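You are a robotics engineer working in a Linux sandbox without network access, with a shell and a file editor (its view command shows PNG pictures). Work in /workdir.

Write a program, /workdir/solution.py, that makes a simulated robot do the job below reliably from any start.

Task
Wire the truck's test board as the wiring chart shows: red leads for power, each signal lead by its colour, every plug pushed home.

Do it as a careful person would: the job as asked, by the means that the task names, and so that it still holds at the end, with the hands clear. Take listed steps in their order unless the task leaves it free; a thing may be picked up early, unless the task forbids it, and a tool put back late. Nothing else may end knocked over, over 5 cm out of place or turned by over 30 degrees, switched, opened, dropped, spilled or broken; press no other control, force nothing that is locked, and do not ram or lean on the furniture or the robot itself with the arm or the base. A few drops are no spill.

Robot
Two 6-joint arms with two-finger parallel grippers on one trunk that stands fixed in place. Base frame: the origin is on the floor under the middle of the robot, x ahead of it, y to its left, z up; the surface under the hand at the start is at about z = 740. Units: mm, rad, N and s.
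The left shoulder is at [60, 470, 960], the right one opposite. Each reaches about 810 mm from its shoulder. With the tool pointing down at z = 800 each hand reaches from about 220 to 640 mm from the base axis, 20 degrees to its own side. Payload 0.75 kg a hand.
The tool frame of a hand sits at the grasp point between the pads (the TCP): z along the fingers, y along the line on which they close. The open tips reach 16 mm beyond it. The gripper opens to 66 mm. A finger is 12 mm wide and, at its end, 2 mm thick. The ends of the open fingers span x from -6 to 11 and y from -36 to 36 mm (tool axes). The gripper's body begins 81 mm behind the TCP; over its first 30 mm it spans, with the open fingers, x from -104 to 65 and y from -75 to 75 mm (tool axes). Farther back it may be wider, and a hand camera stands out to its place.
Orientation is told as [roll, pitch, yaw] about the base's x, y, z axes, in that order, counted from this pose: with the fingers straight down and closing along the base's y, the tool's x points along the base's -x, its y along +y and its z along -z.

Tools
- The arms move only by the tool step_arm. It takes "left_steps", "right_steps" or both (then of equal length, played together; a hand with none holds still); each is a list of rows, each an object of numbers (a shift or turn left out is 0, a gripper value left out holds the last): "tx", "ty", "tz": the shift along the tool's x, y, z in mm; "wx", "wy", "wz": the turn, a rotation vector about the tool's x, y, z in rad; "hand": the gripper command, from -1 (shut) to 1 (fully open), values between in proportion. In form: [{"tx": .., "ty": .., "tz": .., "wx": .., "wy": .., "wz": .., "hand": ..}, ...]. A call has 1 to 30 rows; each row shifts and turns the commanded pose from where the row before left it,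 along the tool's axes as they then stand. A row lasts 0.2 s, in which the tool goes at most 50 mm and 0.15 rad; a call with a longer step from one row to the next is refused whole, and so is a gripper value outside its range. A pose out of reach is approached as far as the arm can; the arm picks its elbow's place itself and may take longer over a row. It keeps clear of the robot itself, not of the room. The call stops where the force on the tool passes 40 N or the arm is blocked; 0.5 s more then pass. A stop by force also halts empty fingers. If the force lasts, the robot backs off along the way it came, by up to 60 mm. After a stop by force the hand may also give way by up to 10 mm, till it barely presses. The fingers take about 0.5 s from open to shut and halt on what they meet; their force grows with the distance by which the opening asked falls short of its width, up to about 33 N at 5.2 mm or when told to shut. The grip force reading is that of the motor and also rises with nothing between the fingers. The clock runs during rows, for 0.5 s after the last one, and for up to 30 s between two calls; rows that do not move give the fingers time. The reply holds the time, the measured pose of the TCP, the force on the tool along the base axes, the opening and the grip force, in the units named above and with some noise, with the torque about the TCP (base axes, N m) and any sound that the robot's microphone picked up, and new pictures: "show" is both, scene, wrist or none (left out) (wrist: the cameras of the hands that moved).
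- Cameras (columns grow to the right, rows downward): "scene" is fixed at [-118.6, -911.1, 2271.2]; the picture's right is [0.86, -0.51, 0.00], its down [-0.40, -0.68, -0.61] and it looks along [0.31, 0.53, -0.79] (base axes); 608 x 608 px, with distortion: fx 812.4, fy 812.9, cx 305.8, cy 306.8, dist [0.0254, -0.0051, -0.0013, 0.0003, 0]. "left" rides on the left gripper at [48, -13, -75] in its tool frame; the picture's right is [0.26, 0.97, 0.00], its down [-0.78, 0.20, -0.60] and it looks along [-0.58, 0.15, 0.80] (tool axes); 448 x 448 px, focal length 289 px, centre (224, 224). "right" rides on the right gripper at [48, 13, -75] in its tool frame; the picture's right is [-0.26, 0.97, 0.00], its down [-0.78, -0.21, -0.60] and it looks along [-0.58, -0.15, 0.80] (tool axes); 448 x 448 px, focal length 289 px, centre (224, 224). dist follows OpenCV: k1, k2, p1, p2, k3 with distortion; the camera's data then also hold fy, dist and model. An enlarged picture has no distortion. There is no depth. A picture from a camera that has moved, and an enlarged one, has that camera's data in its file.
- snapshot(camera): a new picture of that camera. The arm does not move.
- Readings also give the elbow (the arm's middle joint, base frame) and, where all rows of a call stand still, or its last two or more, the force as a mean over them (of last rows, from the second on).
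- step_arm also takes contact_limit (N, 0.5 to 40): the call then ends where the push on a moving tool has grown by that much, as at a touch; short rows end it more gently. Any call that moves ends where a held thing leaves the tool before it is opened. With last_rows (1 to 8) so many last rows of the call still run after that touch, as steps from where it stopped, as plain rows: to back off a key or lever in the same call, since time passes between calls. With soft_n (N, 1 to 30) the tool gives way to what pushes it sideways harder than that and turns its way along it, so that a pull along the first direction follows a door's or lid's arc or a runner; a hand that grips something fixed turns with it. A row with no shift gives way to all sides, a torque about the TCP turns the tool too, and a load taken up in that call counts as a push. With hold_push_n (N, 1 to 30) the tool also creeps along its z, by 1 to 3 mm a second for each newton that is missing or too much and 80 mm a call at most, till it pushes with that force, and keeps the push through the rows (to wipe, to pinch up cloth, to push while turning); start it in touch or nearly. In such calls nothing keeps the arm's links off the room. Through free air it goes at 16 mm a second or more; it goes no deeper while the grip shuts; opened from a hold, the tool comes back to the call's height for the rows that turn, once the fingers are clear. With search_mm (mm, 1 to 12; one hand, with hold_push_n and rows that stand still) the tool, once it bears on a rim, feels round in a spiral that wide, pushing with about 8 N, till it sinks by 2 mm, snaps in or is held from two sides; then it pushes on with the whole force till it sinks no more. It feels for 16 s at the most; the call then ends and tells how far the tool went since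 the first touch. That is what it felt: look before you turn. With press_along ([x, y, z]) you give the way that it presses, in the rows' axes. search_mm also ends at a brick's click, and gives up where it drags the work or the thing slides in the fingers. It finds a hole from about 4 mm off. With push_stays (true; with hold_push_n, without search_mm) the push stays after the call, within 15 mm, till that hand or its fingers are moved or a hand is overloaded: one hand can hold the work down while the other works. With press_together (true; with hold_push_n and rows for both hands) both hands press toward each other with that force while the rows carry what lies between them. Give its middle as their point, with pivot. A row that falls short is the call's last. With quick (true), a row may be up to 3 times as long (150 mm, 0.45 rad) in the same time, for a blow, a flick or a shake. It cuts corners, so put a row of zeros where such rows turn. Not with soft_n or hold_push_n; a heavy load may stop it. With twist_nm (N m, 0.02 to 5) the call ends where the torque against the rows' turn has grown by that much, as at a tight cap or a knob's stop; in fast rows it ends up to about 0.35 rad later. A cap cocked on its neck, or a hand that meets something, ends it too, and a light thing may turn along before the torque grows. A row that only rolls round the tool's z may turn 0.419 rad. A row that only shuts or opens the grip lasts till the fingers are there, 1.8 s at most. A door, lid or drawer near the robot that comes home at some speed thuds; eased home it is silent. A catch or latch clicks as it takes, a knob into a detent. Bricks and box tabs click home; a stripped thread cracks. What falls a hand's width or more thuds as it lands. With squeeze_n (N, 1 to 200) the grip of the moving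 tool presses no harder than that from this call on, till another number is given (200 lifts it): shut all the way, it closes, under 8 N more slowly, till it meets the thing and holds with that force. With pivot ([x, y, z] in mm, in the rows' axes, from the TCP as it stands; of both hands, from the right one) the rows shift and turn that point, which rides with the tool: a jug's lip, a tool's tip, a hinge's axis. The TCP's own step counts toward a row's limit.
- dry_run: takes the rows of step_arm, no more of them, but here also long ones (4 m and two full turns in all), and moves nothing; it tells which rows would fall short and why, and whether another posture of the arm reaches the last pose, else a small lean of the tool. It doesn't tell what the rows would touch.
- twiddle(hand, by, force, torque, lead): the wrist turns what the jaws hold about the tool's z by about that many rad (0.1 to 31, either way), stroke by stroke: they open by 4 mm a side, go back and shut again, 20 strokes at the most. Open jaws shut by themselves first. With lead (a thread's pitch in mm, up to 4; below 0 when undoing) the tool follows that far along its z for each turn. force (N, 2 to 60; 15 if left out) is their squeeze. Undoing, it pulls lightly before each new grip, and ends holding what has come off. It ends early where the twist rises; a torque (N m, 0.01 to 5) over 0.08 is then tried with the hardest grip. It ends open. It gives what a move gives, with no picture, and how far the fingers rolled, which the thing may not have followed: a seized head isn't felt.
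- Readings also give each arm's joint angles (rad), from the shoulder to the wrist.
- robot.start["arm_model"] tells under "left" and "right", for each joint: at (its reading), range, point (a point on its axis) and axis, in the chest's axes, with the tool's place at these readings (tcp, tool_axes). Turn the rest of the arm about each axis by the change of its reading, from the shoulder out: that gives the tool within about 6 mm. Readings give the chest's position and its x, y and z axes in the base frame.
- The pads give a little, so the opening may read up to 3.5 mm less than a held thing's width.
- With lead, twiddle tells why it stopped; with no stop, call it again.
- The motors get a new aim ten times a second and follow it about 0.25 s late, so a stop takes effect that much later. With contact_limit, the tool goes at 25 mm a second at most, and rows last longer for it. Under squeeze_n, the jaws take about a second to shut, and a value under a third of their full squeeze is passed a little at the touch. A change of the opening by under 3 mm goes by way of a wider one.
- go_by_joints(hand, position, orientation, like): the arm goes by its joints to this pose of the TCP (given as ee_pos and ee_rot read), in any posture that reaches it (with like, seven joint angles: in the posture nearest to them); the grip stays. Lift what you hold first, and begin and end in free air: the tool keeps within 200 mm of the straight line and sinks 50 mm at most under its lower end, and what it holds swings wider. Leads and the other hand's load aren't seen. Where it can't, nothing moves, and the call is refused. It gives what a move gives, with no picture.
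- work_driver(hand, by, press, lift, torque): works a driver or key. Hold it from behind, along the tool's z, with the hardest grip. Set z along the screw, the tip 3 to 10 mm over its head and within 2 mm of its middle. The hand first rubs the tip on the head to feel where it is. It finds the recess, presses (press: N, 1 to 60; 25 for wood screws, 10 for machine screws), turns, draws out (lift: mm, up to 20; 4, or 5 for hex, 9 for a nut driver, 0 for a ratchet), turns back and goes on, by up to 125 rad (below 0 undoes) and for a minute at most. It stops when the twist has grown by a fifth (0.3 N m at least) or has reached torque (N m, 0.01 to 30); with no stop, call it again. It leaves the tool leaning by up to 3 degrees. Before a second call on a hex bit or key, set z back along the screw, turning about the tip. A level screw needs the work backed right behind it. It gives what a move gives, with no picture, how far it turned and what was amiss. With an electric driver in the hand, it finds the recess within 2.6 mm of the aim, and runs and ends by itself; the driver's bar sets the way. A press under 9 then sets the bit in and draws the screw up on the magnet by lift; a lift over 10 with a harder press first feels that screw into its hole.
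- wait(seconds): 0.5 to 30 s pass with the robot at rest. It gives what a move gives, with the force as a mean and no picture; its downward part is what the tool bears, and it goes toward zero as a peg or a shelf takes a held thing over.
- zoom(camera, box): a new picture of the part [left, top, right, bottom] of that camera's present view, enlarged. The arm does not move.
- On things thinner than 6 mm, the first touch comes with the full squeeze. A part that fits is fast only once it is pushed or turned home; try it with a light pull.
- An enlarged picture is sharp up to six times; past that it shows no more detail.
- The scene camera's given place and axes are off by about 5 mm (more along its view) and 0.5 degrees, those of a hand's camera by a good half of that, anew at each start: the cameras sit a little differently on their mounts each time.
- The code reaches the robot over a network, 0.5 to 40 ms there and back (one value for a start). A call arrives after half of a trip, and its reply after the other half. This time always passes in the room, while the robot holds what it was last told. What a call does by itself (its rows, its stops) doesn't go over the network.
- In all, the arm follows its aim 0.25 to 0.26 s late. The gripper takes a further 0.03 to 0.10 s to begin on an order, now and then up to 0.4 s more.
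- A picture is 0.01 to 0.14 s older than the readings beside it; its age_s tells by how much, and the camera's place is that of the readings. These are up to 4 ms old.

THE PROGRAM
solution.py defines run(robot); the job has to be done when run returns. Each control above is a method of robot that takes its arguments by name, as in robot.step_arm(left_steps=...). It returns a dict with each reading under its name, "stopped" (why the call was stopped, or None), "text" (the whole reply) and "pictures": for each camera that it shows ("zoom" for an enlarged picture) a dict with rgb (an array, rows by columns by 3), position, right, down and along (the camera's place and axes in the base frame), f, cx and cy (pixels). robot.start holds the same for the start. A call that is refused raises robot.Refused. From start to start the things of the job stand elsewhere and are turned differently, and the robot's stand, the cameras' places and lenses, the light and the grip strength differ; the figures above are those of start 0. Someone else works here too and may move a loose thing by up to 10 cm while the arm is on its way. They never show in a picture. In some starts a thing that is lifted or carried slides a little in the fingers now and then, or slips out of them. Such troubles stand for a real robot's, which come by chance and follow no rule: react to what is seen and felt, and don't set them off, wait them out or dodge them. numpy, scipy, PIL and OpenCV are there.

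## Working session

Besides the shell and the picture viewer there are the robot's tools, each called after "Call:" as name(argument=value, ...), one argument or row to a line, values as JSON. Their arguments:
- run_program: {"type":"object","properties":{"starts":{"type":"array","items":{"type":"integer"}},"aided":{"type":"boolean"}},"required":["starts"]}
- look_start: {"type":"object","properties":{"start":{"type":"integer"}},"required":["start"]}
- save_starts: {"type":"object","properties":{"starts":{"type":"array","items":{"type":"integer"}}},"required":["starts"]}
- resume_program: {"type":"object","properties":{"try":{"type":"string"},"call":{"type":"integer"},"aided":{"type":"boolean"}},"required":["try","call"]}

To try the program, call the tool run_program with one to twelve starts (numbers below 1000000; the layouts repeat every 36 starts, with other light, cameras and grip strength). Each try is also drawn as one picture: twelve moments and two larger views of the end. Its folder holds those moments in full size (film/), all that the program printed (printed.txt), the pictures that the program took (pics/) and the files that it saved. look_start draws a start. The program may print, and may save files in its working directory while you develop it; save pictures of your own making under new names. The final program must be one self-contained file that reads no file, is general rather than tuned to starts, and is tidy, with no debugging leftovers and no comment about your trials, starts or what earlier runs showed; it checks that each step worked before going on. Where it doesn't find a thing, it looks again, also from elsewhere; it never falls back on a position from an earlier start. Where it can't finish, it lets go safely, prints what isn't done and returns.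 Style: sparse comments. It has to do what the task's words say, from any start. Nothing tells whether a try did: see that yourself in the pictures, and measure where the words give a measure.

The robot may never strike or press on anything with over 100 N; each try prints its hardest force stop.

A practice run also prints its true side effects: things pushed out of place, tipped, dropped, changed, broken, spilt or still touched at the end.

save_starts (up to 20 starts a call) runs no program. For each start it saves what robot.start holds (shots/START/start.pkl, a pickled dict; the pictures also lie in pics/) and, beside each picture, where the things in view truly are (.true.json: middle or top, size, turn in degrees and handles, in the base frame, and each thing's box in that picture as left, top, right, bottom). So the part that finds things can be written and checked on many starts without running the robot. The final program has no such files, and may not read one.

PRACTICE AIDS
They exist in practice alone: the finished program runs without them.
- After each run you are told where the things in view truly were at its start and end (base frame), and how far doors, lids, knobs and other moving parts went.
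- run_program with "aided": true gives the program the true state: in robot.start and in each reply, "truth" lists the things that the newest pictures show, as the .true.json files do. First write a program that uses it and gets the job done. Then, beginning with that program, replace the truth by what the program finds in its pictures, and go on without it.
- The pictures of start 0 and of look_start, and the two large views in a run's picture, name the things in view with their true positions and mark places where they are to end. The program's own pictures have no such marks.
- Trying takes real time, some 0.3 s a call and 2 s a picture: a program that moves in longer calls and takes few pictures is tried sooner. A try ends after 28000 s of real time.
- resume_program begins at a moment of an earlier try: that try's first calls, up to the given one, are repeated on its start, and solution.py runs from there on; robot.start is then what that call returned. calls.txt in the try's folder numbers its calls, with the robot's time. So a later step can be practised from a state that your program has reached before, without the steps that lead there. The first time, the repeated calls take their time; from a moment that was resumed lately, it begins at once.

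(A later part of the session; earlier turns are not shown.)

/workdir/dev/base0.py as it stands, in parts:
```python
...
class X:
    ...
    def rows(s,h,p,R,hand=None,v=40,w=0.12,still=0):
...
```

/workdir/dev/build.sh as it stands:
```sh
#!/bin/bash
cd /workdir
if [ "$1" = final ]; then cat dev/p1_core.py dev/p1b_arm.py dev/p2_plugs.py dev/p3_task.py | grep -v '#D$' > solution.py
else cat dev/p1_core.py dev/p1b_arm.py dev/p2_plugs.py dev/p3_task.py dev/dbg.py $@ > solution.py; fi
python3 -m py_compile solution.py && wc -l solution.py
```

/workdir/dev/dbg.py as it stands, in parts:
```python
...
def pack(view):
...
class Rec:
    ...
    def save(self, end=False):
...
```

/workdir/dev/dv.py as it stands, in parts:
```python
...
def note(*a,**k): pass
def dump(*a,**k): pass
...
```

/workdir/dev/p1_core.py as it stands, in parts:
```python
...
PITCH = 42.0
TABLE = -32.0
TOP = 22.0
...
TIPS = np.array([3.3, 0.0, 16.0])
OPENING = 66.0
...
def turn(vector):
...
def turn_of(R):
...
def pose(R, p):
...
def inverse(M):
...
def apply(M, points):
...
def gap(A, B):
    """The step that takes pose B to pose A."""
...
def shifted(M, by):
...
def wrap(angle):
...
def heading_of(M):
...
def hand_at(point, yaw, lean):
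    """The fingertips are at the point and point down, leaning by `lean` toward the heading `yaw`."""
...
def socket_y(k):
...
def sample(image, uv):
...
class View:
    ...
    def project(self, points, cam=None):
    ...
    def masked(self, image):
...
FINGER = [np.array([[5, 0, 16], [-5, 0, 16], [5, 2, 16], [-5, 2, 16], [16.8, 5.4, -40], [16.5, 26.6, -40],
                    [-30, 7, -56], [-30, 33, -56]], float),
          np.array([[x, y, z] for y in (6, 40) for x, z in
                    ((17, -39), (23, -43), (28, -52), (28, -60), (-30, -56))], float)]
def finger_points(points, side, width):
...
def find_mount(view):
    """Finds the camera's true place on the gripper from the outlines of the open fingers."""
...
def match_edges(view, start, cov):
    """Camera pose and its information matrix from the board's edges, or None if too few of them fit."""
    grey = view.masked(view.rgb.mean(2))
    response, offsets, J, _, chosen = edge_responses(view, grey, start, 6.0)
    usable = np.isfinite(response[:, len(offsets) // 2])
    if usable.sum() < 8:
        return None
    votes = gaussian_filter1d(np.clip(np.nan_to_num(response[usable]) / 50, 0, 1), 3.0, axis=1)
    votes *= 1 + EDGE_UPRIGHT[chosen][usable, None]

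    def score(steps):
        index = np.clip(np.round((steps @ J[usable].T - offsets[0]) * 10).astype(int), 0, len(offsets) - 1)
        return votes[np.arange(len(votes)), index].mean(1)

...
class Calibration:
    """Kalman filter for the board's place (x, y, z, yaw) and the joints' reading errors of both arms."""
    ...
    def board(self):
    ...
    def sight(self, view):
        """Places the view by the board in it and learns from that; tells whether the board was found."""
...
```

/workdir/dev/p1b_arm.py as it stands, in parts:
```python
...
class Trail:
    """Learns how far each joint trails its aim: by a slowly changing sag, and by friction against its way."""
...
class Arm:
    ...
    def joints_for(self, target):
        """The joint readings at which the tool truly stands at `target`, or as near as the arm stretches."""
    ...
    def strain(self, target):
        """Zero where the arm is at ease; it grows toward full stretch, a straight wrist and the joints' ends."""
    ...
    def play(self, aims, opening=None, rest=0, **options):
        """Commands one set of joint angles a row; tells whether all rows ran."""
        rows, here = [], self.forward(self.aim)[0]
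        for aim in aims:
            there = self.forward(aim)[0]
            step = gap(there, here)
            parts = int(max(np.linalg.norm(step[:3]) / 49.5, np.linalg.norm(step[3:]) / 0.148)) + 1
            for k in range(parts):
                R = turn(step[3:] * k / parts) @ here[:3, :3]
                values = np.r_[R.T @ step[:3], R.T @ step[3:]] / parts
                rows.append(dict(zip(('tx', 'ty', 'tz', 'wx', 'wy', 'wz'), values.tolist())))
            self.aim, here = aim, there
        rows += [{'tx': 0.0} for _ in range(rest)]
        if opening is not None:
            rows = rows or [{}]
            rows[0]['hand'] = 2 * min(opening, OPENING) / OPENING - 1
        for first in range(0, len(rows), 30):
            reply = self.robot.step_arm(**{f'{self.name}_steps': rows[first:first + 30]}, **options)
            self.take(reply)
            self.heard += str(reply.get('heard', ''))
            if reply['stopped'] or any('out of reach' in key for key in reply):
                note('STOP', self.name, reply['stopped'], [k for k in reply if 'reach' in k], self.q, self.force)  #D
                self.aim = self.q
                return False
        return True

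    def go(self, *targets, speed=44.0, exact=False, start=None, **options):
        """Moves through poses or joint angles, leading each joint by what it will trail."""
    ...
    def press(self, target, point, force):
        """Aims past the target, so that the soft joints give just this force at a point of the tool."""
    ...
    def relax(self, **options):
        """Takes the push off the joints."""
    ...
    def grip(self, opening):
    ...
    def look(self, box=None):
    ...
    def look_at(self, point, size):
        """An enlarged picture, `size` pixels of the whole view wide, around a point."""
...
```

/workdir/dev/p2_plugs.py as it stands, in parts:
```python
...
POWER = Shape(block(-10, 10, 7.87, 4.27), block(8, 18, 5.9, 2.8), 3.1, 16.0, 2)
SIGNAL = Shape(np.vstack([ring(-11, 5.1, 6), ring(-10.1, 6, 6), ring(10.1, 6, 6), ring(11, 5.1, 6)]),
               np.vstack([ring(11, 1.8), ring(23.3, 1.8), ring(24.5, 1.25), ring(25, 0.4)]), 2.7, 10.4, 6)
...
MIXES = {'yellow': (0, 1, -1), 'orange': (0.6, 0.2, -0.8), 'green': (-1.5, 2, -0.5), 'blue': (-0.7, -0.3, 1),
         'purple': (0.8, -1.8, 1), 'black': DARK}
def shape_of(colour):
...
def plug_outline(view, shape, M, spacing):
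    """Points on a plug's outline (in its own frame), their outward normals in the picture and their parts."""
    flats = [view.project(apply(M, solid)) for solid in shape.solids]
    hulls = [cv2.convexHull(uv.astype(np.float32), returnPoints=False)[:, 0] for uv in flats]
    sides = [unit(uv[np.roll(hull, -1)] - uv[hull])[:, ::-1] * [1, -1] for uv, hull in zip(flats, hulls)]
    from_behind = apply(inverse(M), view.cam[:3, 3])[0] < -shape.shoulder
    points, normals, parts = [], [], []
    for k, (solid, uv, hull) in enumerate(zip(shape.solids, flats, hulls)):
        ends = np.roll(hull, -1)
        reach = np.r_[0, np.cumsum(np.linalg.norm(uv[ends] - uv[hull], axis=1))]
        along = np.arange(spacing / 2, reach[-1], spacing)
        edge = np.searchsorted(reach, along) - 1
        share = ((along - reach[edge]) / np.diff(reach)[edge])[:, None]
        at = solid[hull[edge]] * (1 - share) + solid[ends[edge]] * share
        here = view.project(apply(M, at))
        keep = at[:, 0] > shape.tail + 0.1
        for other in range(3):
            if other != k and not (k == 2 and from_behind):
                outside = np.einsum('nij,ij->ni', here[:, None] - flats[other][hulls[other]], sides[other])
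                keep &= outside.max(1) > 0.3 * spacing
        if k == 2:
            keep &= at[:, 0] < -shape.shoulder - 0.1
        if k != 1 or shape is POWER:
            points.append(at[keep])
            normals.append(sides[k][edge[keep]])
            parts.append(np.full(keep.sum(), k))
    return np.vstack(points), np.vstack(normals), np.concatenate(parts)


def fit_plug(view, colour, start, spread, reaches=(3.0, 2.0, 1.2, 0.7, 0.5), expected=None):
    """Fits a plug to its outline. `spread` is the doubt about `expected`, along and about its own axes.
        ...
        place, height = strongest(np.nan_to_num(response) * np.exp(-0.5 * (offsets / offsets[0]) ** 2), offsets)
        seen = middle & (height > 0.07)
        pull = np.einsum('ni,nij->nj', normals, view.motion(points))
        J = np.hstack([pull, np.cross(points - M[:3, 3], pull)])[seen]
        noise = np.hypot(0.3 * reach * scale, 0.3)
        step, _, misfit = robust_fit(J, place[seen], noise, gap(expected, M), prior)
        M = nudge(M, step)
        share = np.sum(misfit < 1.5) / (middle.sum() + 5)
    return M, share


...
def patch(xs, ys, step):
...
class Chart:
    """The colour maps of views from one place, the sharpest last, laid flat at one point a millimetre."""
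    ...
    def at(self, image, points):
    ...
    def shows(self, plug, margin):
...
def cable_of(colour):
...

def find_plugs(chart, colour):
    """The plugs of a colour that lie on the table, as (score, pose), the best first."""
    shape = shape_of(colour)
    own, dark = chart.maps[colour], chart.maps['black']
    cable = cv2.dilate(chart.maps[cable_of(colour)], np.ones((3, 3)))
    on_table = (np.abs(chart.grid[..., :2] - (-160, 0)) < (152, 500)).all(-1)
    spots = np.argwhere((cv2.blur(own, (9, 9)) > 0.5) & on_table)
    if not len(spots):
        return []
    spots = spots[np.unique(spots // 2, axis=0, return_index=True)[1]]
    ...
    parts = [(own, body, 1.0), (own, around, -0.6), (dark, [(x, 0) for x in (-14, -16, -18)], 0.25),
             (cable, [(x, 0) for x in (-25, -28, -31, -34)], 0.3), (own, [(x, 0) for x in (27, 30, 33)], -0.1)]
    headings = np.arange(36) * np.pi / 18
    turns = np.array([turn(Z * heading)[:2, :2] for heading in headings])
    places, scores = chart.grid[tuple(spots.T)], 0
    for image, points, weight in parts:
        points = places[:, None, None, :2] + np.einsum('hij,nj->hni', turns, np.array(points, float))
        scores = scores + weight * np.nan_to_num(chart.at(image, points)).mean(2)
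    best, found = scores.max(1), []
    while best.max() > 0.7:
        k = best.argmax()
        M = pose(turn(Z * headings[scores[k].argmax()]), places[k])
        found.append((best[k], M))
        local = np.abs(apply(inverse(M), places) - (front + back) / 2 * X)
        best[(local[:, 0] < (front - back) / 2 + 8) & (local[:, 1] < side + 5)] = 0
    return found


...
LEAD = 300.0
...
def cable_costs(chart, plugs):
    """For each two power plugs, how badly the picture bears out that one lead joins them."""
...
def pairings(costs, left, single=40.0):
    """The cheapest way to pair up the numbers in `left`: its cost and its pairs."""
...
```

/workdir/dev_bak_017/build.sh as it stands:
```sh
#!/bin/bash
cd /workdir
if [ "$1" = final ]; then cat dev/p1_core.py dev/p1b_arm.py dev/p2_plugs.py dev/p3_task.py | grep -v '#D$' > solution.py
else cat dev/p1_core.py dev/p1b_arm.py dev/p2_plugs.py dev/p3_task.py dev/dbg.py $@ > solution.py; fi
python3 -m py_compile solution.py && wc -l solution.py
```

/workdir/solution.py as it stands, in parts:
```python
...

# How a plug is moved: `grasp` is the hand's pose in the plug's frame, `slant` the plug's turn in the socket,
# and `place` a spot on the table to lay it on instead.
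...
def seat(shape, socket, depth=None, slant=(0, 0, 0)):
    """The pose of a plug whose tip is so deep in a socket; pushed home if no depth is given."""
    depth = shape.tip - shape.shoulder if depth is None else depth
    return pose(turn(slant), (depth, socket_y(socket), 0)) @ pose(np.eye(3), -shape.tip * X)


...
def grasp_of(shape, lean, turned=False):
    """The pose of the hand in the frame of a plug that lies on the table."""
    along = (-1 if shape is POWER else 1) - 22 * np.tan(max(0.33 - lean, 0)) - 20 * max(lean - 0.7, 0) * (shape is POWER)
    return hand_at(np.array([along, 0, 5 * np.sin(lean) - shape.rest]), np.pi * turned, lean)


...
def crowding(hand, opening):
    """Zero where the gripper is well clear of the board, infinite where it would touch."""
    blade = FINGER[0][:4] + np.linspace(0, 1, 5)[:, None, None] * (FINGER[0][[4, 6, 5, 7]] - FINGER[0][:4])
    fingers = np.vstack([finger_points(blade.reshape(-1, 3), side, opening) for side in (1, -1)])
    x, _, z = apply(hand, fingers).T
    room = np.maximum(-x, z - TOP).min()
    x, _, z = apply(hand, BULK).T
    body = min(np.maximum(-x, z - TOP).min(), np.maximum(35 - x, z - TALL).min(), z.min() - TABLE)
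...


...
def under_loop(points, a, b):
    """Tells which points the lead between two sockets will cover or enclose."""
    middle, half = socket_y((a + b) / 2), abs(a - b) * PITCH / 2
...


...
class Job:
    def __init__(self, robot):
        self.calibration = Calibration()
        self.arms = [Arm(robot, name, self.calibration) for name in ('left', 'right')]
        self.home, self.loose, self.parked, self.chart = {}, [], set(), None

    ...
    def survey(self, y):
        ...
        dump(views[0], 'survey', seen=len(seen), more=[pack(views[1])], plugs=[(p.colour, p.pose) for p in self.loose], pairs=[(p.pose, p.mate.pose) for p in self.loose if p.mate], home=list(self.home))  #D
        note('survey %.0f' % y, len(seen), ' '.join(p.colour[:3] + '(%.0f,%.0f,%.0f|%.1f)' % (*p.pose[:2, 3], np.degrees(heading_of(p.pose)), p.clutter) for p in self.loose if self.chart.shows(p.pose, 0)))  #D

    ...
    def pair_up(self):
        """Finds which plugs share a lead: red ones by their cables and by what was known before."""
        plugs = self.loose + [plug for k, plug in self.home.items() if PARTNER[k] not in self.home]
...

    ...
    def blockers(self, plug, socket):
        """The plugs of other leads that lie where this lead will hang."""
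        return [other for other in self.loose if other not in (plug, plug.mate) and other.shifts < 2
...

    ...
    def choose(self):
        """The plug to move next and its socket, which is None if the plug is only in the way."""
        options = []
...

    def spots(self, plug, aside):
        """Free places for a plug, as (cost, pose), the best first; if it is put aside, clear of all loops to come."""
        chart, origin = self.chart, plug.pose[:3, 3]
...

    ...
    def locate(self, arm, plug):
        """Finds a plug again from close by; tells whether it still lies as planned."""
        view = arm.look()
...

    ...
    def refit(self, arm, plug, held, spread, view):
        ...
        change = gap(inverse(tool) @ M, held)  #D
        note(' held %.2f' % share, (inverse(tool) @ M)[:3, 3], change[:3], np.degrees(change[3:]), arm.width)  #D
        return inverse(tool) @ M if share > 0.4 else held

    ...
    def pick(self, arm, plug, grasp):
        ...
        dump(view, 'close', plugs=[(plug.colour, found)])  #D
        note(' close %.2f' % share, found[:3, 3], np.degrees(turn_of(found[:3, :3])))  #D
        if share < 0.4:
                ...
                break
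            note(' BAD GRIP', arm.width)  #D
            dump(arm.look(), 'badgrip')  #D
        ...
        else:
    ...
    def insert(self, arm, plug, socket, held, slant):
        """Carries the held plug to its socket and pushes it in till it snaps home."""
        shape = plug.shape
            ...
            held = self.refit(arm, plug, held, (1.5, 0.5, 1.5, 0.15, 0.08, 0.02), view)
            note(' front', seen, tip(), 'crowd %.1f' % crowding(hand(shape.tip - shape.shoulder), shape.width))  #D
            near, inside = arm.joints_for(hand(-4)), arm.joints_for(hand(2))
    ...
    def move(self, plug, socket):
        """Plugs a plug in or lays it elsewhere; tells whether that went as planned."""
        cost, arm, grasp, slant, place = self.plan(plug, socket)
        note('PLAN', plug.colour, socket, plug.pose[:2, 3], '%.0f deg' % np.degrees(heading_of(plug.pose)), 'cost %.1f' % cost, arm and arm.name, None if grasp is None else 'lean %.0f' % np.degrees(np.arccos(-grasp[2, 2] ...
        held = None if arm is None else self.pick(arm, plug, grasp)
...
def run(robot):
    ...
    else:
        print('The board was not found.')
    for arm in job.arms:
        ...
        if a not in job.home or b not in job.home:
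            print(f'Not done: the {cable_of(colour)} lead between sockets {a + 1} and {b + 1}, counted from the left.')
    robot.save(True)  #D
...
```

```bash
cd /workdir && python3 - <<'E'
p='dev/p1_core.py'; s=open(p).read()
s=s.replace("if usable.sum() < 8:","if usable.sum() < 6:")
open(p,'w').write(s)

p='dev/p1b_arm.py'; s=open(p).read()
s=s.replace("            rows[0]['hand'] =","            rows[len(rows) // 2]['hand'] =")
open(p,'w').write(s)

p='dev/p2_plugs.py'; s=open(p).read()
s=s.replace("        keep = at[:, 0] > shape.tail + 0.1\n","        keep = (at[:, 0] > shape.tail + 0.1) & (apply(M, at)[:, 0] < -0.5)\n")
s=s.replace('''def find_plugs(chart, colour):
    """The plugs of a colour that lie on the table, as (score, pose), the best first."""''','''def find_plugs(chart, colour, least):
    """The plugs of a colour that lie on the table, as (score, pose), the best first. A clear one scores 1.5."""''')
s=s.replace('''    best, found = scores.max(1), []
    while best.max() > 0.7:''','''    scores[places[:, :1] - 26 * np.cos(headings) > -8] = 0
    best, found = scores.max(1), []
    while best.max() > least + 0.15 * (colour == 'black'):''')
s=s.replace('''        local = np.abs(apply(inverse(M), places) - (front + back) / 2 * X)
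        best[(local[:, 0] < (front - back) / 2 + 8) & (local[:, 1] < side + 5)] = 0''','''        along, across, _ = apply(inverse(M), places).T
        best[(along > back - 17) & (along < front + 8) & (np.abs(across) < side + 5)] = 0''')
open(p,'w').write(s)
E
cat > dev/p3_task.py <<'E'


# ---------------------------------------------------------------- planning

WIRING = [('yellow', 0, 3), ('yellow', 1, 5), ('yellow', 2, 4), ('yellow', 6, 8), ('yellow', 7, 9),
          ('black', 10, 13), ('purple', 11, 12), ('blue', 14, 17), ('green', 15, 18), ('orange', 16, 19)]
COLOUR_AT = {k: colour for colour, *sockets in WIRING for k in sockets}
PARTNER = {k: a + b - k for _, a, b in WIRING for k in (a, b)}
LEANS = np.radians(np.arange(5, 51, 5))
TALL = 75.0
HOVER = 50.0
CARRY = 35.0
BULK = np.array([(x, y, z) for x in (-104, -60, -20, 20, 65) for y in (-75, -38, 0, 38, 75) for z in (-81, -111)], float)

# How a plug is moved: `grasp` is the hand's pose in the plug's frame and `slant` the plug's turn in the socket.
# With a `place` it is laid on the table instead, and with `tug` it is drawn there by its tail.
Plan = collections.namedtuple('Plan', 'cost arm grasp slant place tug', defaults=(None,) * 5)


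class Plug:
    def __init__(self, colour, pose):
        self.colour, self.shape, self.pose = colour, shape_of(colour), pose
        self.mate = self.socket = None
        self.score = self.clutter = self.tail_clutter = self.troubles = self.shifts = 0


def seat(shape, socket, depth=None, slant=(0, 0, 0)):
    """The pose of a plug whose tip is so deep in a socket; pushed home if no depth is given."""
    depth = shape.tip - shape.shoulder if depth is None else depth
    return pose(turn(slant), (depth, socket_y(socket), 0)) @ pose(np.eye(3), -shape.tip * X)


def lying(shape, x, y, heading):
    return pose(turn(Z * heading), (x, y, TABLE + shape.rest))


def grasp_of(shape, lean, turned=False, tug=False):
    """The pose of the hand in the frame of a plug that lies on the table."""
    along = (-1 - 20 * max(lean - 0.7, 0) if shape is POWER else 1) - 22 * np.tan(max(0.33 - lean, 0))
    along = shape.tail - 1 - 5 * turned if tug else along
    return hand_at(np.array([along, 0, 5 * np.sin(lean) - shape.rest]), np.pi * turned, lean)


def backed(hand, by):
    return shifted(hand, -by * hand[:3, 2])


def raised(hand, level=CARRY):
    return shifted(hand, max(level - apply(hand, TIPS)[2], 0) * Z)


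def crowding(hand, opening):
    """Zero where the gripper is well clear of the board, infinite where it would touch."""
    blade = FINGER[0][:4] + np.linspace(0, 1, 5)[:, None, None] * (FINGER[0][[4, 6, 5, 7]] - FINGER[0][:4])
    fingers = np.vstack([finger_points(blade.reshape(-1, 3), side, opening) for side in (1, -1)])
    x, _, z = apply(hand, fingers).T
    room = np.maximum(-x, z - TOP).min()
    x, _, z = apply(hand, BULK).T
    body = min(np.maximum(-x, z - TOP).min(), np.maximum(35 - x, z - TALL).min(), z.min() - TABLE, 130 - x.max())
    return np.inf if min(room, body - 4) < 0 else max(3 - room, 0) + max(15 - body, 0) / 3


def alike(A, B):
    return np.linalg.norm((A - B)[:2, 3]) < 12 and abs(wrap(heading_of(A) - heading_of(B))) < 0.5


def under_loop(points, a, b):
    """Tells which points the lead between two sockets will cover or enclose."""
    middle, half = socket_y((a + b) / 2), abs(a - b) * PITCH / 2
    return np.abs(points[..., 0] / 178) ** 3 + np.abs((points[..., 1] - middle) / (half + 22)) ** 3 < 1


def to_segment(point, a, b):
    along = np.clip(((point - a) * (b - a)).sum(-1) / (((b - a) ** 2).sum(-1) + 1e-6), 0, 1)
    return np.linalg.norm(a + along[..., None] * (b - a) - point, axis=-1)


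def clutter_at(chart, plug):
    """How much lies beside a plug or, worse, on it; and how much lies beside its tail."""
    def share(names, xs, ys):
        points = apply(plug.pose, np.vstack([patch(xs, ys, 1), patch(xs, ys, 1) * [1, -1, 1]]))
        return np.nan_to_num(np.max([chart.at(chart.maps[name], points) for name in names], 0)).mean()

    shape, side = plug.shape, plug.shape.width / 2
    others = [name for name in chart.maps if name not in (plug.colour, 'black')]
    body = 15 * share(chart.maps, (-9, 9), (side + 3, side + 9)) + 50 * share(others, (-6, 16), (0.5, side - 2.5))
    if plug.colour != 'black':
        body += 50 * share(['black'], (-5, 7), (0.5, side - 3))
    return body, 25 * share(chart.maps, (shape.tail - 8, shape.tail + 3), (6, 11))


def seating(view, colour, socket):
    """The pose of the plug in a socket, or None if the picture shows none there."""
    shape = shape_of(colour)
    starts = [shifted(seat(shape, socket), -out * X) for out in np.arange(0, shape.tip - shape.shoulder + 1, 4)]
    fits = [fit_plug(view, colour, start, (3, 0.7, 0.5, 0.05, 0.06, 0.1), (1.6, 1.0, 0.7, 0.5)) for start in starts]
    M, share = max(fits, key=lambda fit: fit[1] + 0.01 * fit[0][0, 3])
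    note('  seat', socket, '%.2f' % share, gap(M, starts[0]) * [1, 1, 1, 57, 57, 57])  #D
    return M if share > 0.25 else None


# ---------------------------------------------------------------- the job

class Job:
    def __init__(self, robot):
        self.calibration = Calibration()
        self.arms = [Arm(robot, name, self.calibration) for name in ('left', 'right')]
        self.home, self.loose, self.parked, self.chart, self.surveyor = {}, [], set(), None, None

    def rise(self, arm, *targets, **options):
        """Lifts the empty hand clear and takes it on; tells whether it got there."""
        for _ in range(3):
            if arm.go(raised(arm.tool(), 70), *targets, **options):
                return True
            arm.go(shifted(arm.tool(), np.array([-15, 0, 15])), speed=10)
        return False

    def park(self, arm):
        if arm not in self.parked and self.rise(arm, hand_at(np.array([-240, arm.side * 400, 230]), 0, 0), opening=OPENING):
            self.parked.add(arm)
        return arm in self.parked

    def make_room(self, arm):
        if not all(self.park(other) for other in self.arms if other is not arm):
            raise Stuck('An arm is held fast.')
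        self.parked.discard(arm)

    # -- looking

    def find_board(self):
        for arm in self.arms:
            arm.mount = find_mount(arm.look([60, 100, 388, 428]))[0]
        for x, y, lean in ((-170, 150, 0.25), (-120, 200, 0.25), (-230, 120, 0.3)):
            seen = []
            for arm in self.arms:
                arm.go(hand_at(np.array([x, arm.side * y, 210]), -0.26 * arm.side, lean), exact=True)
                view = arm.look()
                seen.append(self.calibration.sight(view) and self.calibration.sight(arm.look([112, 112, 336, 336])))
                chart = Chart([view], (-110, view.cam[1, 3]), (100, 200), TABLE)
                white = np.nanmedian(sample(view.masked(view.rgb), view.project(chart.grid[::4, ::4])), (0, 1))
                arm.cast = white / white.mean()
            if all(seen):
                return
        raise Stuck('The board was not found.')

    def overlook(self, y):
        """Takes a hand to where its camera sees the table around y from high above."""
        options = []
        for arm, lower, aside in itertools.product(self.arms, (0, 25, 50), (0, 25, 50)):
            hand = hand_at(np.array([-320 + lower / 2, y + arm.side * aside, 345 - lower]), -0.26 * arm.side, 0.12)
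            options.append((arm.strain(hand) + (lower + aside) / 20 + 2 * (arm in self.parked), arm, hand))
        _, arm, hand = min(options, key=lambda option: option[0])
        self.make_room(arm)
        self.rise(arm, hand, opening=OPENING, rest=1)
        return arm

    def survey(self, y, least=1.0):
        """Charts the table around y and brings the list of loose plugs up to date."""
        y = np.clip(y, -350, 350)
        arm = self.surveyor = self.overlook(y)
        views = [arm.look([0, 0, 244, 244]), arm.look([204, 0, 448, 244])][::1 if y < 0 else -1][::-1]
        seen = [view for view in views if self.calibration.sight(view)]
        for view in views:
            view.cam = (seen or views)[-1].cam
        self.chart = Chart(views, (-175, y), (225, 350), TABLE + 5)
        for colour in MIXES:
            self.list_plugs(colour, least)
        self.pair_up()
        dump(views[0], 'survey', seen=len(seen), more=[pack(views[1])], plugs=[(p.colour, p.pose) for p in self.loose], pairs=[(p.pose, p.mate.pose) for p in self.loose if p.mate], home=list(self.home))  #D
        note('survey %.0f' % y, len(seen), ' '.join(p.colour[:3] + '(%.0f,%.0f,%.0f|%.1f|%.0f,%.0f)' % (*p.pose[:2, 3], np.degrees(heading_of(p.pose)), p.score, p.clutter, p.tail_clutter) for p in self.loose if self.chart.shows(p.pose, 0)))  #D

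    def inspect(self, sockets):
        """Looks whether the plugs in these sockets are still home; returns those that have crept out."""
        sockets, crept = [k for k in sockets if k in self.home], []
        if sockets:
            arm = self.overlook(socket_y(sockets[0] // 5 * 5 + 2))
            view = arm.look_at(np.array([-5, socket_y(sockets[0] // 5 * 5 + 2), 0]), 130)
            sockets = sockets if self.calibration.sight(view) else []
            dump(view, 'seats', plugs=[(self.home[k].colour, self.home[k].pose) for k in sockets], home=sockets)  #D
        for socket in sockets:
            plug = self.home[socket]
            M = seating(view, plug.colour, socket)
            if M is None:
                note('EMPTY', socket)  #D
                del self.home[socket]
            elif M[0, 3] < seat(plug.shape, socket)[0, 3] - 1.8:
                note('CREPT', socket)  #D
                plug.pose = M
                crept.append(plug)
        return crept

    def sweep(self, least=1.0):
        """Goes over the whole board and table; tells whether every plug was found home."""
        crept = []
        for first in (15, 10, 5, 0)[::-1 if self.arms[1] in self.parked else 1]:
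            crept += self.inspect(range(first, first + 5))
            if len(self.home) < len(COLOUR_AT):
                self.survey(socket_y(first + 2) + 35 * (least < 1), least)
        for plug in crept:
            socket, plug.socket = plug.socket, None
            del self.home[socket]
            self.loose.append(plug)
            self.move(plug, socket)
        return not crept and len(self.home) == len(COLOUR_AT)

    def list_plugs(self, colour, least):
        before = [plug for plug in self.loose if plug.colour == colour]
        found = []
        for score, M in find_plugs(self.chart, colour, 0.75):
            known = next((plug for plug in before if alike(plug.pose, M) and plug not in found), None)
            if self.chart.shows(M, 0) and (known or score > least + 0.15 * (colour == 'black')):
                plug = known or Plug(colour, M)
                plug.pose, plug.score = M, score
                plug.clutter, plug.tail_clutter = clutter_at(self.chart, plug)
                found.append(plug)
        hidden = [plug for plug in before if not self.chart.shows(plug.pose, 8)
                  and all(np.linalg.norm((plug.pose - other.pose)[:2, 3]) > 12 for other in found)]
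        ranked = sorted(found + hidden, key=lambda plug: 0.3 * (plug in hidden) - plug.score)
        count = sum(COLOUR_AT[k] == colour and k not in self.home for k in COLOUR_AT)
        self.loose = [plug for plug in self.loose if plug.colour != colour] + ranked[:count]

    def pair_up(self):
        """Finds which plugs share a lead: red ones by their cables and by what was known before."""
        plugs = self.loose + [plug for k, plug in self.home.items() if PARTNER[k] not in self.home]
        reds = [plug for plug in plugs if plug.shape is POWER]
        shown = [k for k, plug in enumerate(reds) if self.chart.shows(plug.pose, 0)]
        costs = np.full((len(reds), len(reds)), 55.0)
        if len(shown) > 1:
            costs[np.ix_(shown, shown)] = cable_costs(self.chart, [reds[k].pose for k in shown])
        for (i, a), (j, b) in itertools.permutations(enumerate(reds), 2):
            along, across, _ = apply(inverse(a.pose), b.pose[:3, 3])
            loose = (a.socket is None) + (b.socket is None)
            abreast = loose == 2 and abs(along) < 8 and 34 < abs(across) < 50 and a.pose[:3, 0] @ b.pose[:3, 0] > 0.96
            costs[i, j] -= 25 * (a.mate is b) + 10 * abreast
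            costs[i, j] += 100 * (not loose or np.hypot(along, across) > LEAD + 50)
        for plug in plugs:
            plug.mate = next((other for other in plugs if other.colour == plug.colour != 'yellow' and other is not plug), None)
        pairs = pairings(costs, range(len(reds)))[1]
        for i, j in pairs:
            reds[i].mate, reds[j].mate = reds[j], reds[i]
        note(' pairs', [(round(reds[i].pose[1, 3]), round(reds[j].pose[1, 3]), round(costs[i, j])) for i, j in pairs]) if shown else 0  #D

    # -- choosing

    def blockers(self, plug, socket):
        """The plugs of other leads that lie where this lead will hang."""
        return [other for other in self.loose if other not in (plug, plug.mate) and other.shifts < 2
                and other.troubles < 4 and under_loop(other.pose[:3, 3], socket, PARTNER[socket])]

    def effort(self, plug, socket):
        mate, partner = plug.mate, PARTNER[socket]
        mouth = np.array([-30, socket_y(socket), 0])
        cost = plug.clutter + 4 * plug.troubles + np.linalg.norm(plug.pose[:3, 3] - mouth) / 100
        if partner in self.home:
            return cost - 100
        own, goal = apply(inverse(mate.pose), [plug.pose[:3, 3], mouth])[:, 1]
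        cost += 3 * (goal * np.sign(own) < 15) + ((plug.pose[1, 3] > mate.pose[1, 3]) != (socket < partner))
        cost += max(np.linalg.norm(mate.pose[:3, 3] - mouth) - 220, 0) / 15
        return cost + mate.clutter / 2 + sum(6 + other.clutter / 2 for other in self.blockers(plug, socket))

    def choose(self):
        """The plug to move next and its socket, which is None if the plug is only in the way."""
        options = []
        for plug, socket in itertools.product(self.loose, COLOUR_AT):
            if plug.colour == COLOUR_AT[socket] and socket not in self.home and plug.troubles < 6:
                if plug.mate is not None and plug.mate.socket == (PARTNER[socket] if PARTNER[socket] in self.home else None):
                    options.append((self.effort(plug, socket), plug, socket))
        if not options:
            return None, None
        _, plug, socket = min(options, key=lambda option: option[0])
        blockers = self.blockers(plug, socket)
        if blockers:
            return min(blockers, key=lambda other: other.clutter + 4 * other.troubles), None
        return plug, socket

    def spots(self, plug, aside):
        """Free places for a plug, as (cost, pose), the best first; if it is put aside, clear of all loops to come."""
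        chart, origin = self.chart, plug.pose[:3, 3]
        grid = np.array(list(itertools.product(np.arange(-285, -50, 15), origin[1] + np.arange(-210, 211, 15),
                                               (-1.1, -0.55, 0, 0.55, 1.1))))
        grid = grid[np.abs(grid[:, 1]) < 470]
        places, headings = grid[:, :2], grid[:, 2]
        taken = np.maximum(np.max(list(chart.maps.values()), 0), ~chart.seen).astype(np.float32)
        cost = headings ** 2
        for weight, part in ((40, patch((-12, 12), (-18, 18), 3)), (20, patch((-36, 28), (-28, 28), 4))):
            offsets = np.array([turn(Z * heading)[:2] @ part.T for heading in headings[:5]]).transpose(0, 2, 1)
            points = places[:, None] + np.tile(offsets, (len(grid) // 5, 1, 1))
            cost += weight * np.nan_to_num(chart.at(cv2.blur(taken, (4, 4)), points), nan=1.0).mean(1)
        bend = apply(plug.pose, -150 * X)[:2]
        reach = places - bend
        cost += ((np.linalg.norm(reach, axis=1) - 130) / 45) ** 2
        cost += (wrap(headings - np.arctan2(reach[:, 1], reach[:, 0])) / 0.9) ** 2
        for other in self.loose:
            if other is not plug:
                cost += 4 * (to_segment(other.pose[:2, 3], bend, places) < 22)
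        if plug.mate is not None:
            span = np.maximum(np.linalg.norm(places - plug.mate.pose[:2, 3], axis=1) - 210, 0)
            cost += span / (10 if plug.mate.socket is None else 1)
        for _, a, b in WIRING if aside else ():
            cost += 25 * under_loop(places, a, b) * (a not in self.home or b not in self.home)
        order = np.argsort(cost)
        return [(cost[k], lying(plug.shape, *grid[k])) for k in np.r_[order[:30], order[30:900:6]]]

    def lift_cost(self, arm, plug, grasp, opening):
        hand = plug @ grasp
        cost = arm.strain(hand)
        if cost < np.inf:
            from_trunk = np.linalg.norm(apply(self.calibration.board() @ hand, BULK)[:, :2], axis=1).min()
            cost += arm.strain(backed(hand, HOVER)) / 2 + crowding(hand, opening) + max(130 - from_trunk, 0) ** 2 / 200
        return cost

    def ways_in(self, shape, socket):
        """The ways to hold a plug while it goes into a socket. A slant toward the shoulder adds reach."""
        slants = [(0.012, 0, 0.025), (0.025, 0, 0.05)] if shape is POWER else [(0.2, 0, 0), (0.4, 0, 0)]
        ways = []
        for arm, lean in itertools.product(self.arms, LEANS):
            grasp, options = grasp_of(shape, lean), []
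            for extra, slant in zip((0, 1.5, 3), -arm.side * np.array([(0, 0, 0)] + slants)):
                hand = seat(shape, socket, slant=slant) @ grasp
                cost = 2 * arm.strain(hand) + crowding(hand, shape.width) + arm.strain(raised(shifted(hand, -35 * X)))
                options.append(Plan(cost + extra + ((lean - 0.52) / 0.3) ** 2, arm, grasp, slant))
            ways.append(min(options, key=lambda way: way.cost))
        return [way for way in ways if way.cost < np.inf]

    def plan(self, plug, socket):
        shape = plug.shape
        ways = [] if socket is None else self.ways_in(shape, socket)

        def direct(start):
            plans = [way._replace(cost=way.cost + self.lift_cost(way.arm, start, way.grasp, shape.width + 10)) for way in ways]
            return min(plans + [Plan(np.inf)], key=lambda plan: plan.cost)

        best = direct(plug.pose)
        if plug.pose[2, 3] > -10:
            return best
        snags = plug.clutter + 3 * (plug.troubles % 3) - 4 * plug.shifts
        best = best._replace(cost=best.cost + max(snags, 0))
        if best.cost < 8:
            return best
        lifts = []
        for arm, lean, turned, tug in itertools.product(self.arms, LEANS[::2], (False, True), (False, True)):
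            grasp = grasp_of(shape, lean, turned, tug)
            cost = self.lift_cost(arm, plug.pose, grasp, 16 if tug else shape.width + 10) + abs(lean - 0.3)
            cost += 0.5 * (arm in self.parked) + (plug.tail_clutter + 3 if tug else max(snags, 0))
            lifts.append(Plan(cost, arm, grasp, tug=tug))
        lifts.sort(key=lambda lift: lift.cost)
        for onward, place in self.spots(plug, socket is None):
            if onward + lifts[0].cost >= best.cost:
                break
            onward += 0 if socket is None else direct(place).cost + (2 if snags > 5 else 6)
            for lift in lifts:
                if onward + lift.cost < best.cost:
                    cost = onward + lift.cost + self.lift_cost(lift.arm, place, lift.grasp, shape.width + 10)
                    if cost < best.cost:
                        best = lift._replace(cost=cost, place=place)
        return best

    # -- handling

    def locate(self, arm, plug):
        """Finds a plug again from close by; tells whether it still lies as planned."""
        view = arm.look()
        self.calibration.sight(view)
        found = [plug.pose]
        if plug.pose[2, 3] < -10:
            found = find_plugs(Chart([view], plug.pose[:2, 3], (65, 65), TABLE + plug.shape.rest), plug.colour, 0.55)
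            found = [M for _, M in found if np.linalg.norm((M - plug.pose)[:2, 3]) < 16]
        if not found:
            dump(view, 'gone', plugs=[(plug.colour, plug.pose)])  #D
            note(' GONE')  #D
            return False
        planned, plug.pose = plug.pose, fit_plug(view, plug.colour, found[0], (3, 3, 0.7, 0.15, 0.1, 0.2))[0]
        dump(view, 'hover', plugs=[(plug.colour, plug.pose)])  #D
        note(' hover', plug.pose[:3, 3], np.degrees(turn_of(plug.pose[:3, :3])))  #D
        return abs(wrap(heading_of(planned) - heading_of(plug.pose))) < 0.5

    def holds(self, arm, shape, tug=False):
        low, high = (1.2, 7.5) if tug else (13.9, 15.7) if shape is POWER else (8.4, 11.3)
        return low < arm.width < high

    def refit(self, arm, plug, held, view):
        """The plug's pose in the tool's frame, measured anew; it may have slid or tipped in the fingers."""
        tool = view.cam @ inverse(arm.mount)
        M, share = fit_plug(view, plug.colour, tool @ held, (1.5, 0.5, 1.5, 0.15, 0.08, 0.02))
        if share < (0.5 if plug.colour == 'black' else 0.72):
            for x, z, tip in itertools.product((-5, 0, 5), (-4, 0, 4), (-0.25, 0, 0.25)):
                start = tool @ held @ pose(turn(Y * tip), (x, 0, z))
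                other, value = fit_plug(view, plug.colour, start, (3, 0.5, 3, 0.15, 0.15, 0.02), (2.5, 1.5, 0.8, 0.5))
                M, share = (other, value) if value > share + 0.1 else (M, share)
        dump(view, 'held', plugs=[(plug.colour, M)], guess=tool @ held)  #D
        change = gap(inverse(tool) @ M, held)  #D
        note(' held %.2f' % share, (inverse(tool) @ M)[:3, 3], change[:3], np.degrees(change[3:]), arm.width)  #D
        return inverse(tool) @ M if share > 0.4 else held

    def let_go(self, arm, opening):
        arm.relax()
        arm.grip(opening)
        arm.go(backed(arm.tool(), 40), speed=20)

    def pick(self, plug, plan):
        """Takes a plug off the table or out of its socket; returns its pose in the tool's frame, or None."""
        arm, grasp, shape = plan.arm, plan.grasp, plug.shape
        opening, aloft = 16 if plan.tug else shape.width + 10, plug.pose[2, 3] > -10

        def levelled(M):
            level = lying(shape, *M[:2, 3], heading_of(M))
            return shifted(level, np.clip(M[2, 3] - level[2, 3], -2, 40 if aloft else 4) * Z)

        self.make_room(arm)
        hover = backed(plug.pose @ grasp, HOVER)
        if not self.rise(arm, raised(hover, 60), hover, opening=opening, exact=True) or not self.locate(arm, plug):
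            return None
        arm.go(backed(levelled(plug.pose) @ grasp, 17), speed=12, exact=True)
        view = arm.look_at(plug.pose[:3, 3], 170)
        found, share = fit_plug(view, plug.colour, plug.pose, (2.5, 2.5, 2, 0.2, 0.1, 0.1))
        dump(view, 'close', plugs=[(plug.colour, found)])  #D
        note(' close %.2f' % share, found[:3, 3], np.degrees(turn_of(found[:3, :3])))  #D
        for rise in (0, 4) if share > 0.35 else ():
            hand = shifted(levelled(found) @ grasp, rise * Z * (not plan.tug))
            arm.go(hand, speed=5)
            note(' down', gap(arm.tool(), hand)[:3], arm.force)  #D
            held = inverse(arm.tool()) @ found
            arm.grip(0)
            if self.holds(arm, shape, plan.tug):
                break
            note(' BAD GRIP', arm.width)  #D
            dump(arm.look(), 'badgrip')  #D
            arm.grip(opening)
        else:
            self.let_go(arm, opening)
            return None
        held = pose(inverse(grasp)[:3, :3], held[:3, 3] * [1, 0, 1])
        if shape is SIGNAL and arm.width < 9.8:
            held[:3, :3] = held[:3, :3] @ turn(X * np.pi / 6)
        here = arm.tool()
        if aloft:
            arm.go(shifted(here, -35 * X), speed=8)
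        elif plan.tug:
            note(' tugged', arm.width)  #D
            arm.go(shifted(here, 3 * Z), shifted(here, 4 * Z - 42 * found[:3, 0]), speed=12)
        else:
            arm.go(shifted(here, [-8 * (found[0, 3] > -50), 0, 25]), speed=20)
        return held

    def lay_down(self, plug, plan, place, held):
        arm, hand = plan.arm, place @ plan.grasp
        hand = shifted(hand, np.clip(place[2, 3] - (hand @ held)[2, 3], 0.5, 8) * Z)
        if arm.go(raised(arm.tool()), raised(hand), shifted(hand, 12 * Z), speed=35, exact=True):
            arm.go(hand, speed=6)
        else:
            arm.go(shifted(arm.tool(), (hand - arm.tool())[2, 3] * Z), speed=12)
        plug.pose = arm.tool() @ held
        self.let_go(arm, plug.shape.width + 10)

    def insert(self, plug, plan, socket, held):
        """Carries the held plug to its socket and pushes it in till it snaps home."""
        arm, shape = plan.arm, plug.shape
        full = shape.tip - shape.shoulder

        def hand(depth):
            unrolled = held[:3, :3] @ turn(X * np.arctan2(held[1, 2], held[1, 1])) if shape is SIGNAL else held[:3, :3]
            return seat(shape, socket, depth, plan.slant) @ inverse(pose(unrolled, held[:3, 3]))

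        def tip():
            return apply(arm.tool() @ held, shape.tip * X) - socket_y(socket) * Y

        if not arm.go(raised(arm.tool()), raised(hand(-30)), hand(-20), hand(-12), speed=35, exact=True):
            return False
        for attempt in range(4):
            if not self.holds(arm, shape):
                note(' DROPPED', arm.width)  #D
                return False
            seen = self.calibration.sight(arm.look())
            view = arm.look_at(seat(shape, socket, -4)[:3, 3], 190)
            seen = seen, self.calibration.sight(view)
            held = self.refit(arm, plug, held, view)
            note(' front', seen, tip(), 'crowd %.1f' % crowding(hand(full), shape.width))  #D
            if crowding(hand(full - 1), shape.width) + arm.strain(hand(0)) == np.inf:
                note(' ODD HOLD')  #D
                return False
            near, inside = arm.joints_for(hand(-4)), arm.joints_for(hand(2))
            run_up = near - np.where(inside > near, 0.008, -0.008)
            arm.go(hand(-8), run_up, near, hand(-2.5), speed=6, exact=True)
            note(' pre', tip())  #D
            if np.linalg.norm(tip()) > 13:
                note(' ODD BLOCKED')  #D
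                return False
            arm.heard = arm.heard.replace('snap', '')
            arm.go(run_up, near, inside, speed=5)
            note(' try', tip(), arm.force)  #D
            for force in (3, 6, 9, 12, 15, 18, 21):
                if force > 9 and tip()[0] < 2:
                    break
                arm.press(hand(max(tip()[0], 0) + 2), apply(held, shape.tip * X), force * X)
                note(' push', force, tip(), arm.force, arm.heard)  #D
                if 'snap' in arm.heard:
                    arm.press(hand(full + 1), apply(held, shape.tip * X), 13 * X)
                    note(' firm', tip(), arm.force, np.degrees(gap(arm.tool(), hand(full))[3:]))  #D
                    return True
            dump(arm.look_at(seat(shape, socket, 0)[:3, 3], 190), 'stuck', plugs=[(plug.colour, arm.tool() @ held)])  #D
            arm.relax()
            arm.go(hand(-16), hand(-12), speed=8, exact=True)
        return False

    def move(self, plug, socket):
        """Plugs a plug in or lays it elsewhere; tells whether that went as planned."""
        plan = self.plan(plug, socket)
        arm, shape, origin = plan.arm, plug.shape, plug.pose
        note('PLAN', plug.colour, socket, plug.pose[:2, 3], '%.0f deg' % np.degrees(heading_of(plug.pose)), 'cost %.1f' % plan.cost, arm and arm.name, None if arm is None else 'lean %.0f' % np.degrees(np.arccos(-plan.grasp[2, 2])), 'TUG' if plan.tug else '', '' if plan.slant is None else plan.slant * 57, '' if plan.place is None else np.r_[plan.place[:2, 3], np.degrees(heading_of(plan.place))].round())  #D
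        held = None if arm is None else self.pick(plug, plan)
        if held is None:
            return False
        if plan.place is not None:
            plug.shifts += 1
            self.lay_down(plug, plan, plan.place, held)
            return True
        if self.insert(plug, plan, socket, held):
            plug.pose, plug.socket, self.home[socket] = seat(shape, socket), socket, plug
            self.loose.remove(plug)
            self.let_go(arm, shape.width + 16)
            dump(arm.look_at(plug.pose[:3, 3], 150), 'home', plugs=[(plug.colour, plug.pose)])  #D
            note('HOME', socket)  #D
            return True
        arm.trail = Trail()
        if arm.width > 2:
            arm.go(shifted(arm.tool(), -15 * X), speed=10)
            self.lay_down(plug, plan, lying(shape, min(origin[0, 3], -70), origin[1, 3], heading_of(origin)), held)
        else:
            self.let_go(arm, shape.width + 10)
        return False

    def wire(self):
        self.sweep()
        fresh, searches = True, 0
        for _ in range(60):
            plug, socket = self.choose()
            for _ in range(3):
                if plug is None or fresh and self.chart.shows(plug.pose, 8):
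                    break
                self.survey(plug.pose[1, 3] if socket is None else 0.75 * plug.pose[1, 3] + 0.25 * socket_y(socket))
                fresh, (plug, socket) = True, self.choose()
            if plug is not None:
                plug.troubles += not self.move(plug, socket)
                self.arms[0].robot.save()  #D
            elif self.sweep(0.75 if searches % 2 else 1.0) or searches > 5:
                return
            else:
                searches += 1
            if any('pop' in arm.heard for arm in self.arms):
                self.arms[0].heard = self.arms[1].heard = ''
                self.sweep()
            fresh = False


class Stuck(Exception):
    pass


def run(robot):
    cv2.setNumThreads(1)
    robot = Rec(robot)  #D
    job = Job(robot)
    robot.job = job  #D
    try:
        job.find_board()
        job.wire()
    except Stuck as trouble:
        print(trouble)
    for arm in job.arms:
        job.park(arm)
    for colour, a, b in WIRING:
        if a not in job.home or b not in job.home:
            print(f'Not done: the {cable_of(colour)} lead between sockets {a + 1} and {b + 1}, counted from the left.')
    robot.save(True)  #D
E
python3 - <<'E'
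p='/workdir/dev/p3_task.py'; s=open(p).read()
s=s.replace("        arm = self.surveyor = self.overlook(y)\n        views = [arm.look([0, 0, 244, 244]), arm.look([204, 0, 448, 244])][::1 if y < 0 else -1][::-1]","        arm = self.overlook(y)\n        views = [arm.look([left, 0, left + 244, 244]) for left in ((0, 204) if y > 0 else (204, 0))]")
s=s.replace("self.chart, self.surveyor = {}, [], set(), None, None","self.chart = {}, [], set(), None")
open(p,'w').write(s)
E
cat dev/o7.py | head -40
```

```text
# offline check of listing / choosing on the saved surveys
from dv import *
import time
st,log,mv=pickle.load(open(run_dir(15)+'/log.pkl','rb'))
class Rb: pass
r=Rb(); r.start=st
for s in range(12):
    j=Job(r); t=time.time()
    for v in views('16:%d'%s,'survey')[-2:]:
        j.calibration.state[:3]=v.board[:3,3]
        j.chart=Chart(v.all[1:],(-175,v.cam[1,3]),(225,350),TABLE+5)
        for c in MIXES: j.list_plugs(c)
        j.pair_up()
    print(s,' '.join(p.colour[:3]+'(%.0f,%.0f,%.0f|%.1f)'%(*p.pose[:2,3],np.degrees(heading_of(p.pose)),p.clutter) for p in j.loose))
    p,k=j.choose(); t1=time.time(); pl=j.plan(p,k)
    print('   ',p.colour,p.pose[:2,3],k,pl.cost,None if pl.place is None else (pl.place[:2,3],heading_of(pl.place)),'%.1f %.1f'%(t1-t,time.time()-t1))
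```

```bash
cd /workdir && python3 - <<'E'
p='/workdir/dev/p3_task.py'; s=open(p).read()
a=s.index("    def inspect(self"); b=s.index("    def list_plugs")
s=s[:a]+'''    def inspect(self, first):
        """Looks at five sockets and notes which hold a plug; returns the plugs that are not fully home."""
        sockets, middle = self.tried & set(range(first, first + 5)), socket_y(first + 2)
        if not sockets:
            return []
        view = self.overlook(middle).look_at(middle * Y, 130)
        seen = self.calibration.sight(view)
        dump(view, 'seats', plugs=[(COLOUR_AT[k], seat(shape_of(COLOUR_AT[k]), k)) for k in sockets], home=sockets)  #D
        crept = []
        for socket in sockets if seen else ():
            M, share = seating(view, COLOUR_AT[socket], socket)
            plug = self.home.pop(socket, None)
            if share > (0.25 if plug else 0.55):
                known, plug = plug is not None, plug or Plug(COLOUR_AT[socket], M)
                plug.socket, self.home[socket] = socket, plug
                if not known or M[0, 3] < seat(plug.shape, socket)[0, 3] - 1.8:
                    note('CREPT', socket, known)  #D
                    plug.pose = M
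                    crept.append(plug)
            elif plug:  #D
                note('EMPTY', socket)  #D
        return crept

    def sweep(self, least=1.0):
        """Goes over the whole board and table; tells whether every plug was found home."""
        crept = []
        for first in (15, 10, 5, 0)[::-1 if self.arms[1] in self.parked else 1]:
            crept += self.inspect(first)
            if len(self.home) < len(COLOUR_AT):
                self.survey(socket_y(first + 2) + 35 * (least < 1), least)
        for plug in crept:
            self.move(plug, plug.socket)
        return not crept and len(self.home) == len(COLOUR_AT)

'''+s[b:]
s=s.replace('''    """The pose of the plug in a socket, or None if the picture shows none there."""''','''    """The pose of the plug in a socket and how well the picture bears it out."""''')
s=s.replace("    return M if share > 0.25 else None\n","    return M, share\n")
s=s.replace("self.home, self.loose, self.parked, self.chart = {}, [], set(), None","self.home, self.loose, self.tried, self.parked, self.chart = {}, [], set(), set(), None")
s=s.replace('''        if plan.place is not None:
            plug.shifts += 1
            self.lay_down(plug, plan, plan.place, held)
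            return True
''','''        if plan.place is not None:
            plug.shifts += 1
            self.lay_down(plug, plan, plan.place, held)
            return True
        if plug.socket is not None:
            self.loose.append(self.home.pop(socket))
            plug.socket = None
        self.tried.add(socket)
''')
open(p,'w').write(s)
p='/workdir/dev/o7.py'; s=open(p).read()
s=s.replace("j.list_plugs(c)","j.list_plugs(c,1.0)").replace("""    print(s,' '.join(p.colour[:3]+'(%.0f,%.0f,%.0f|%.1f)'%(*p.pose[:2,3],np.degrees(heading_of(p.pose)),p.clutter) for p in j.loose))""","""    print(s,len(j.loose),' '.join(p.colour[:3]+'(%.0f,%.0f,%.0f|%.1f|%.0f,%.0f)'%(*p.pose[:2,3],np.degrees(heading_of(p.pose)),p.score,p.clutter,p.tail_clutter) for p in j.loose if p.clutter>4))""").replace("k,pl.cost,","k,round(pl.cost,1),pl.tug,")
open(p,'w').write(s)
E
cd dev && python3 o7.py
```

```text
0 18 yel(-86,223,-40|1.4|11,0)
    yellow [-52.    70.69] None 1.9 False (array([-225.  ,  -49.31]), np.float64(-1.1)) 1.7 0.0
1 15 yel(-150,177,0|1.5|4,0)
    yellow [-52.   269.41] 3 0.1 None None 1.3 0.0
2 18 
    yellow [-56.   115.42] 7 2.1 None None 1.9 0.0
3 16 
    yellow [-60.   139.93] 6 0.3 None None 1.7 0.0
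4 14 
    yellow [-36. 142.] 6 0.0 None None 1.4 0.0
5 15 
    black [ -24.   -144.25] 13 1.5 None None 1.5 0.0
6 15 
    black [ -46.   -246.98] 13 1.6 None None 1.7 0.0
7 14 
    yellow [-64.   151.59] 6 0.4 None None 1.6 0.0
8 14 
    yellow [-36.   139.71] 6 3.4 None None 1.3 0.0
9 18 
    purple [ -38.   -397.61] None 4.1 False (array([-180.  , -292.61]), np.float64(1.1)) 1.6 0.1
10 17 
    blue [-28.    57.25] None 2.0 False (array([-195.  ,  -47.75]), np.float64(-1.1)) 1.6 0.1
11 16 
    orange [ -44.   -296.81] 16 0.5 None None 1.6 0.0
```

```bash
cd /workdir && dev/build.sh
```

```text
1493 solution.py
```

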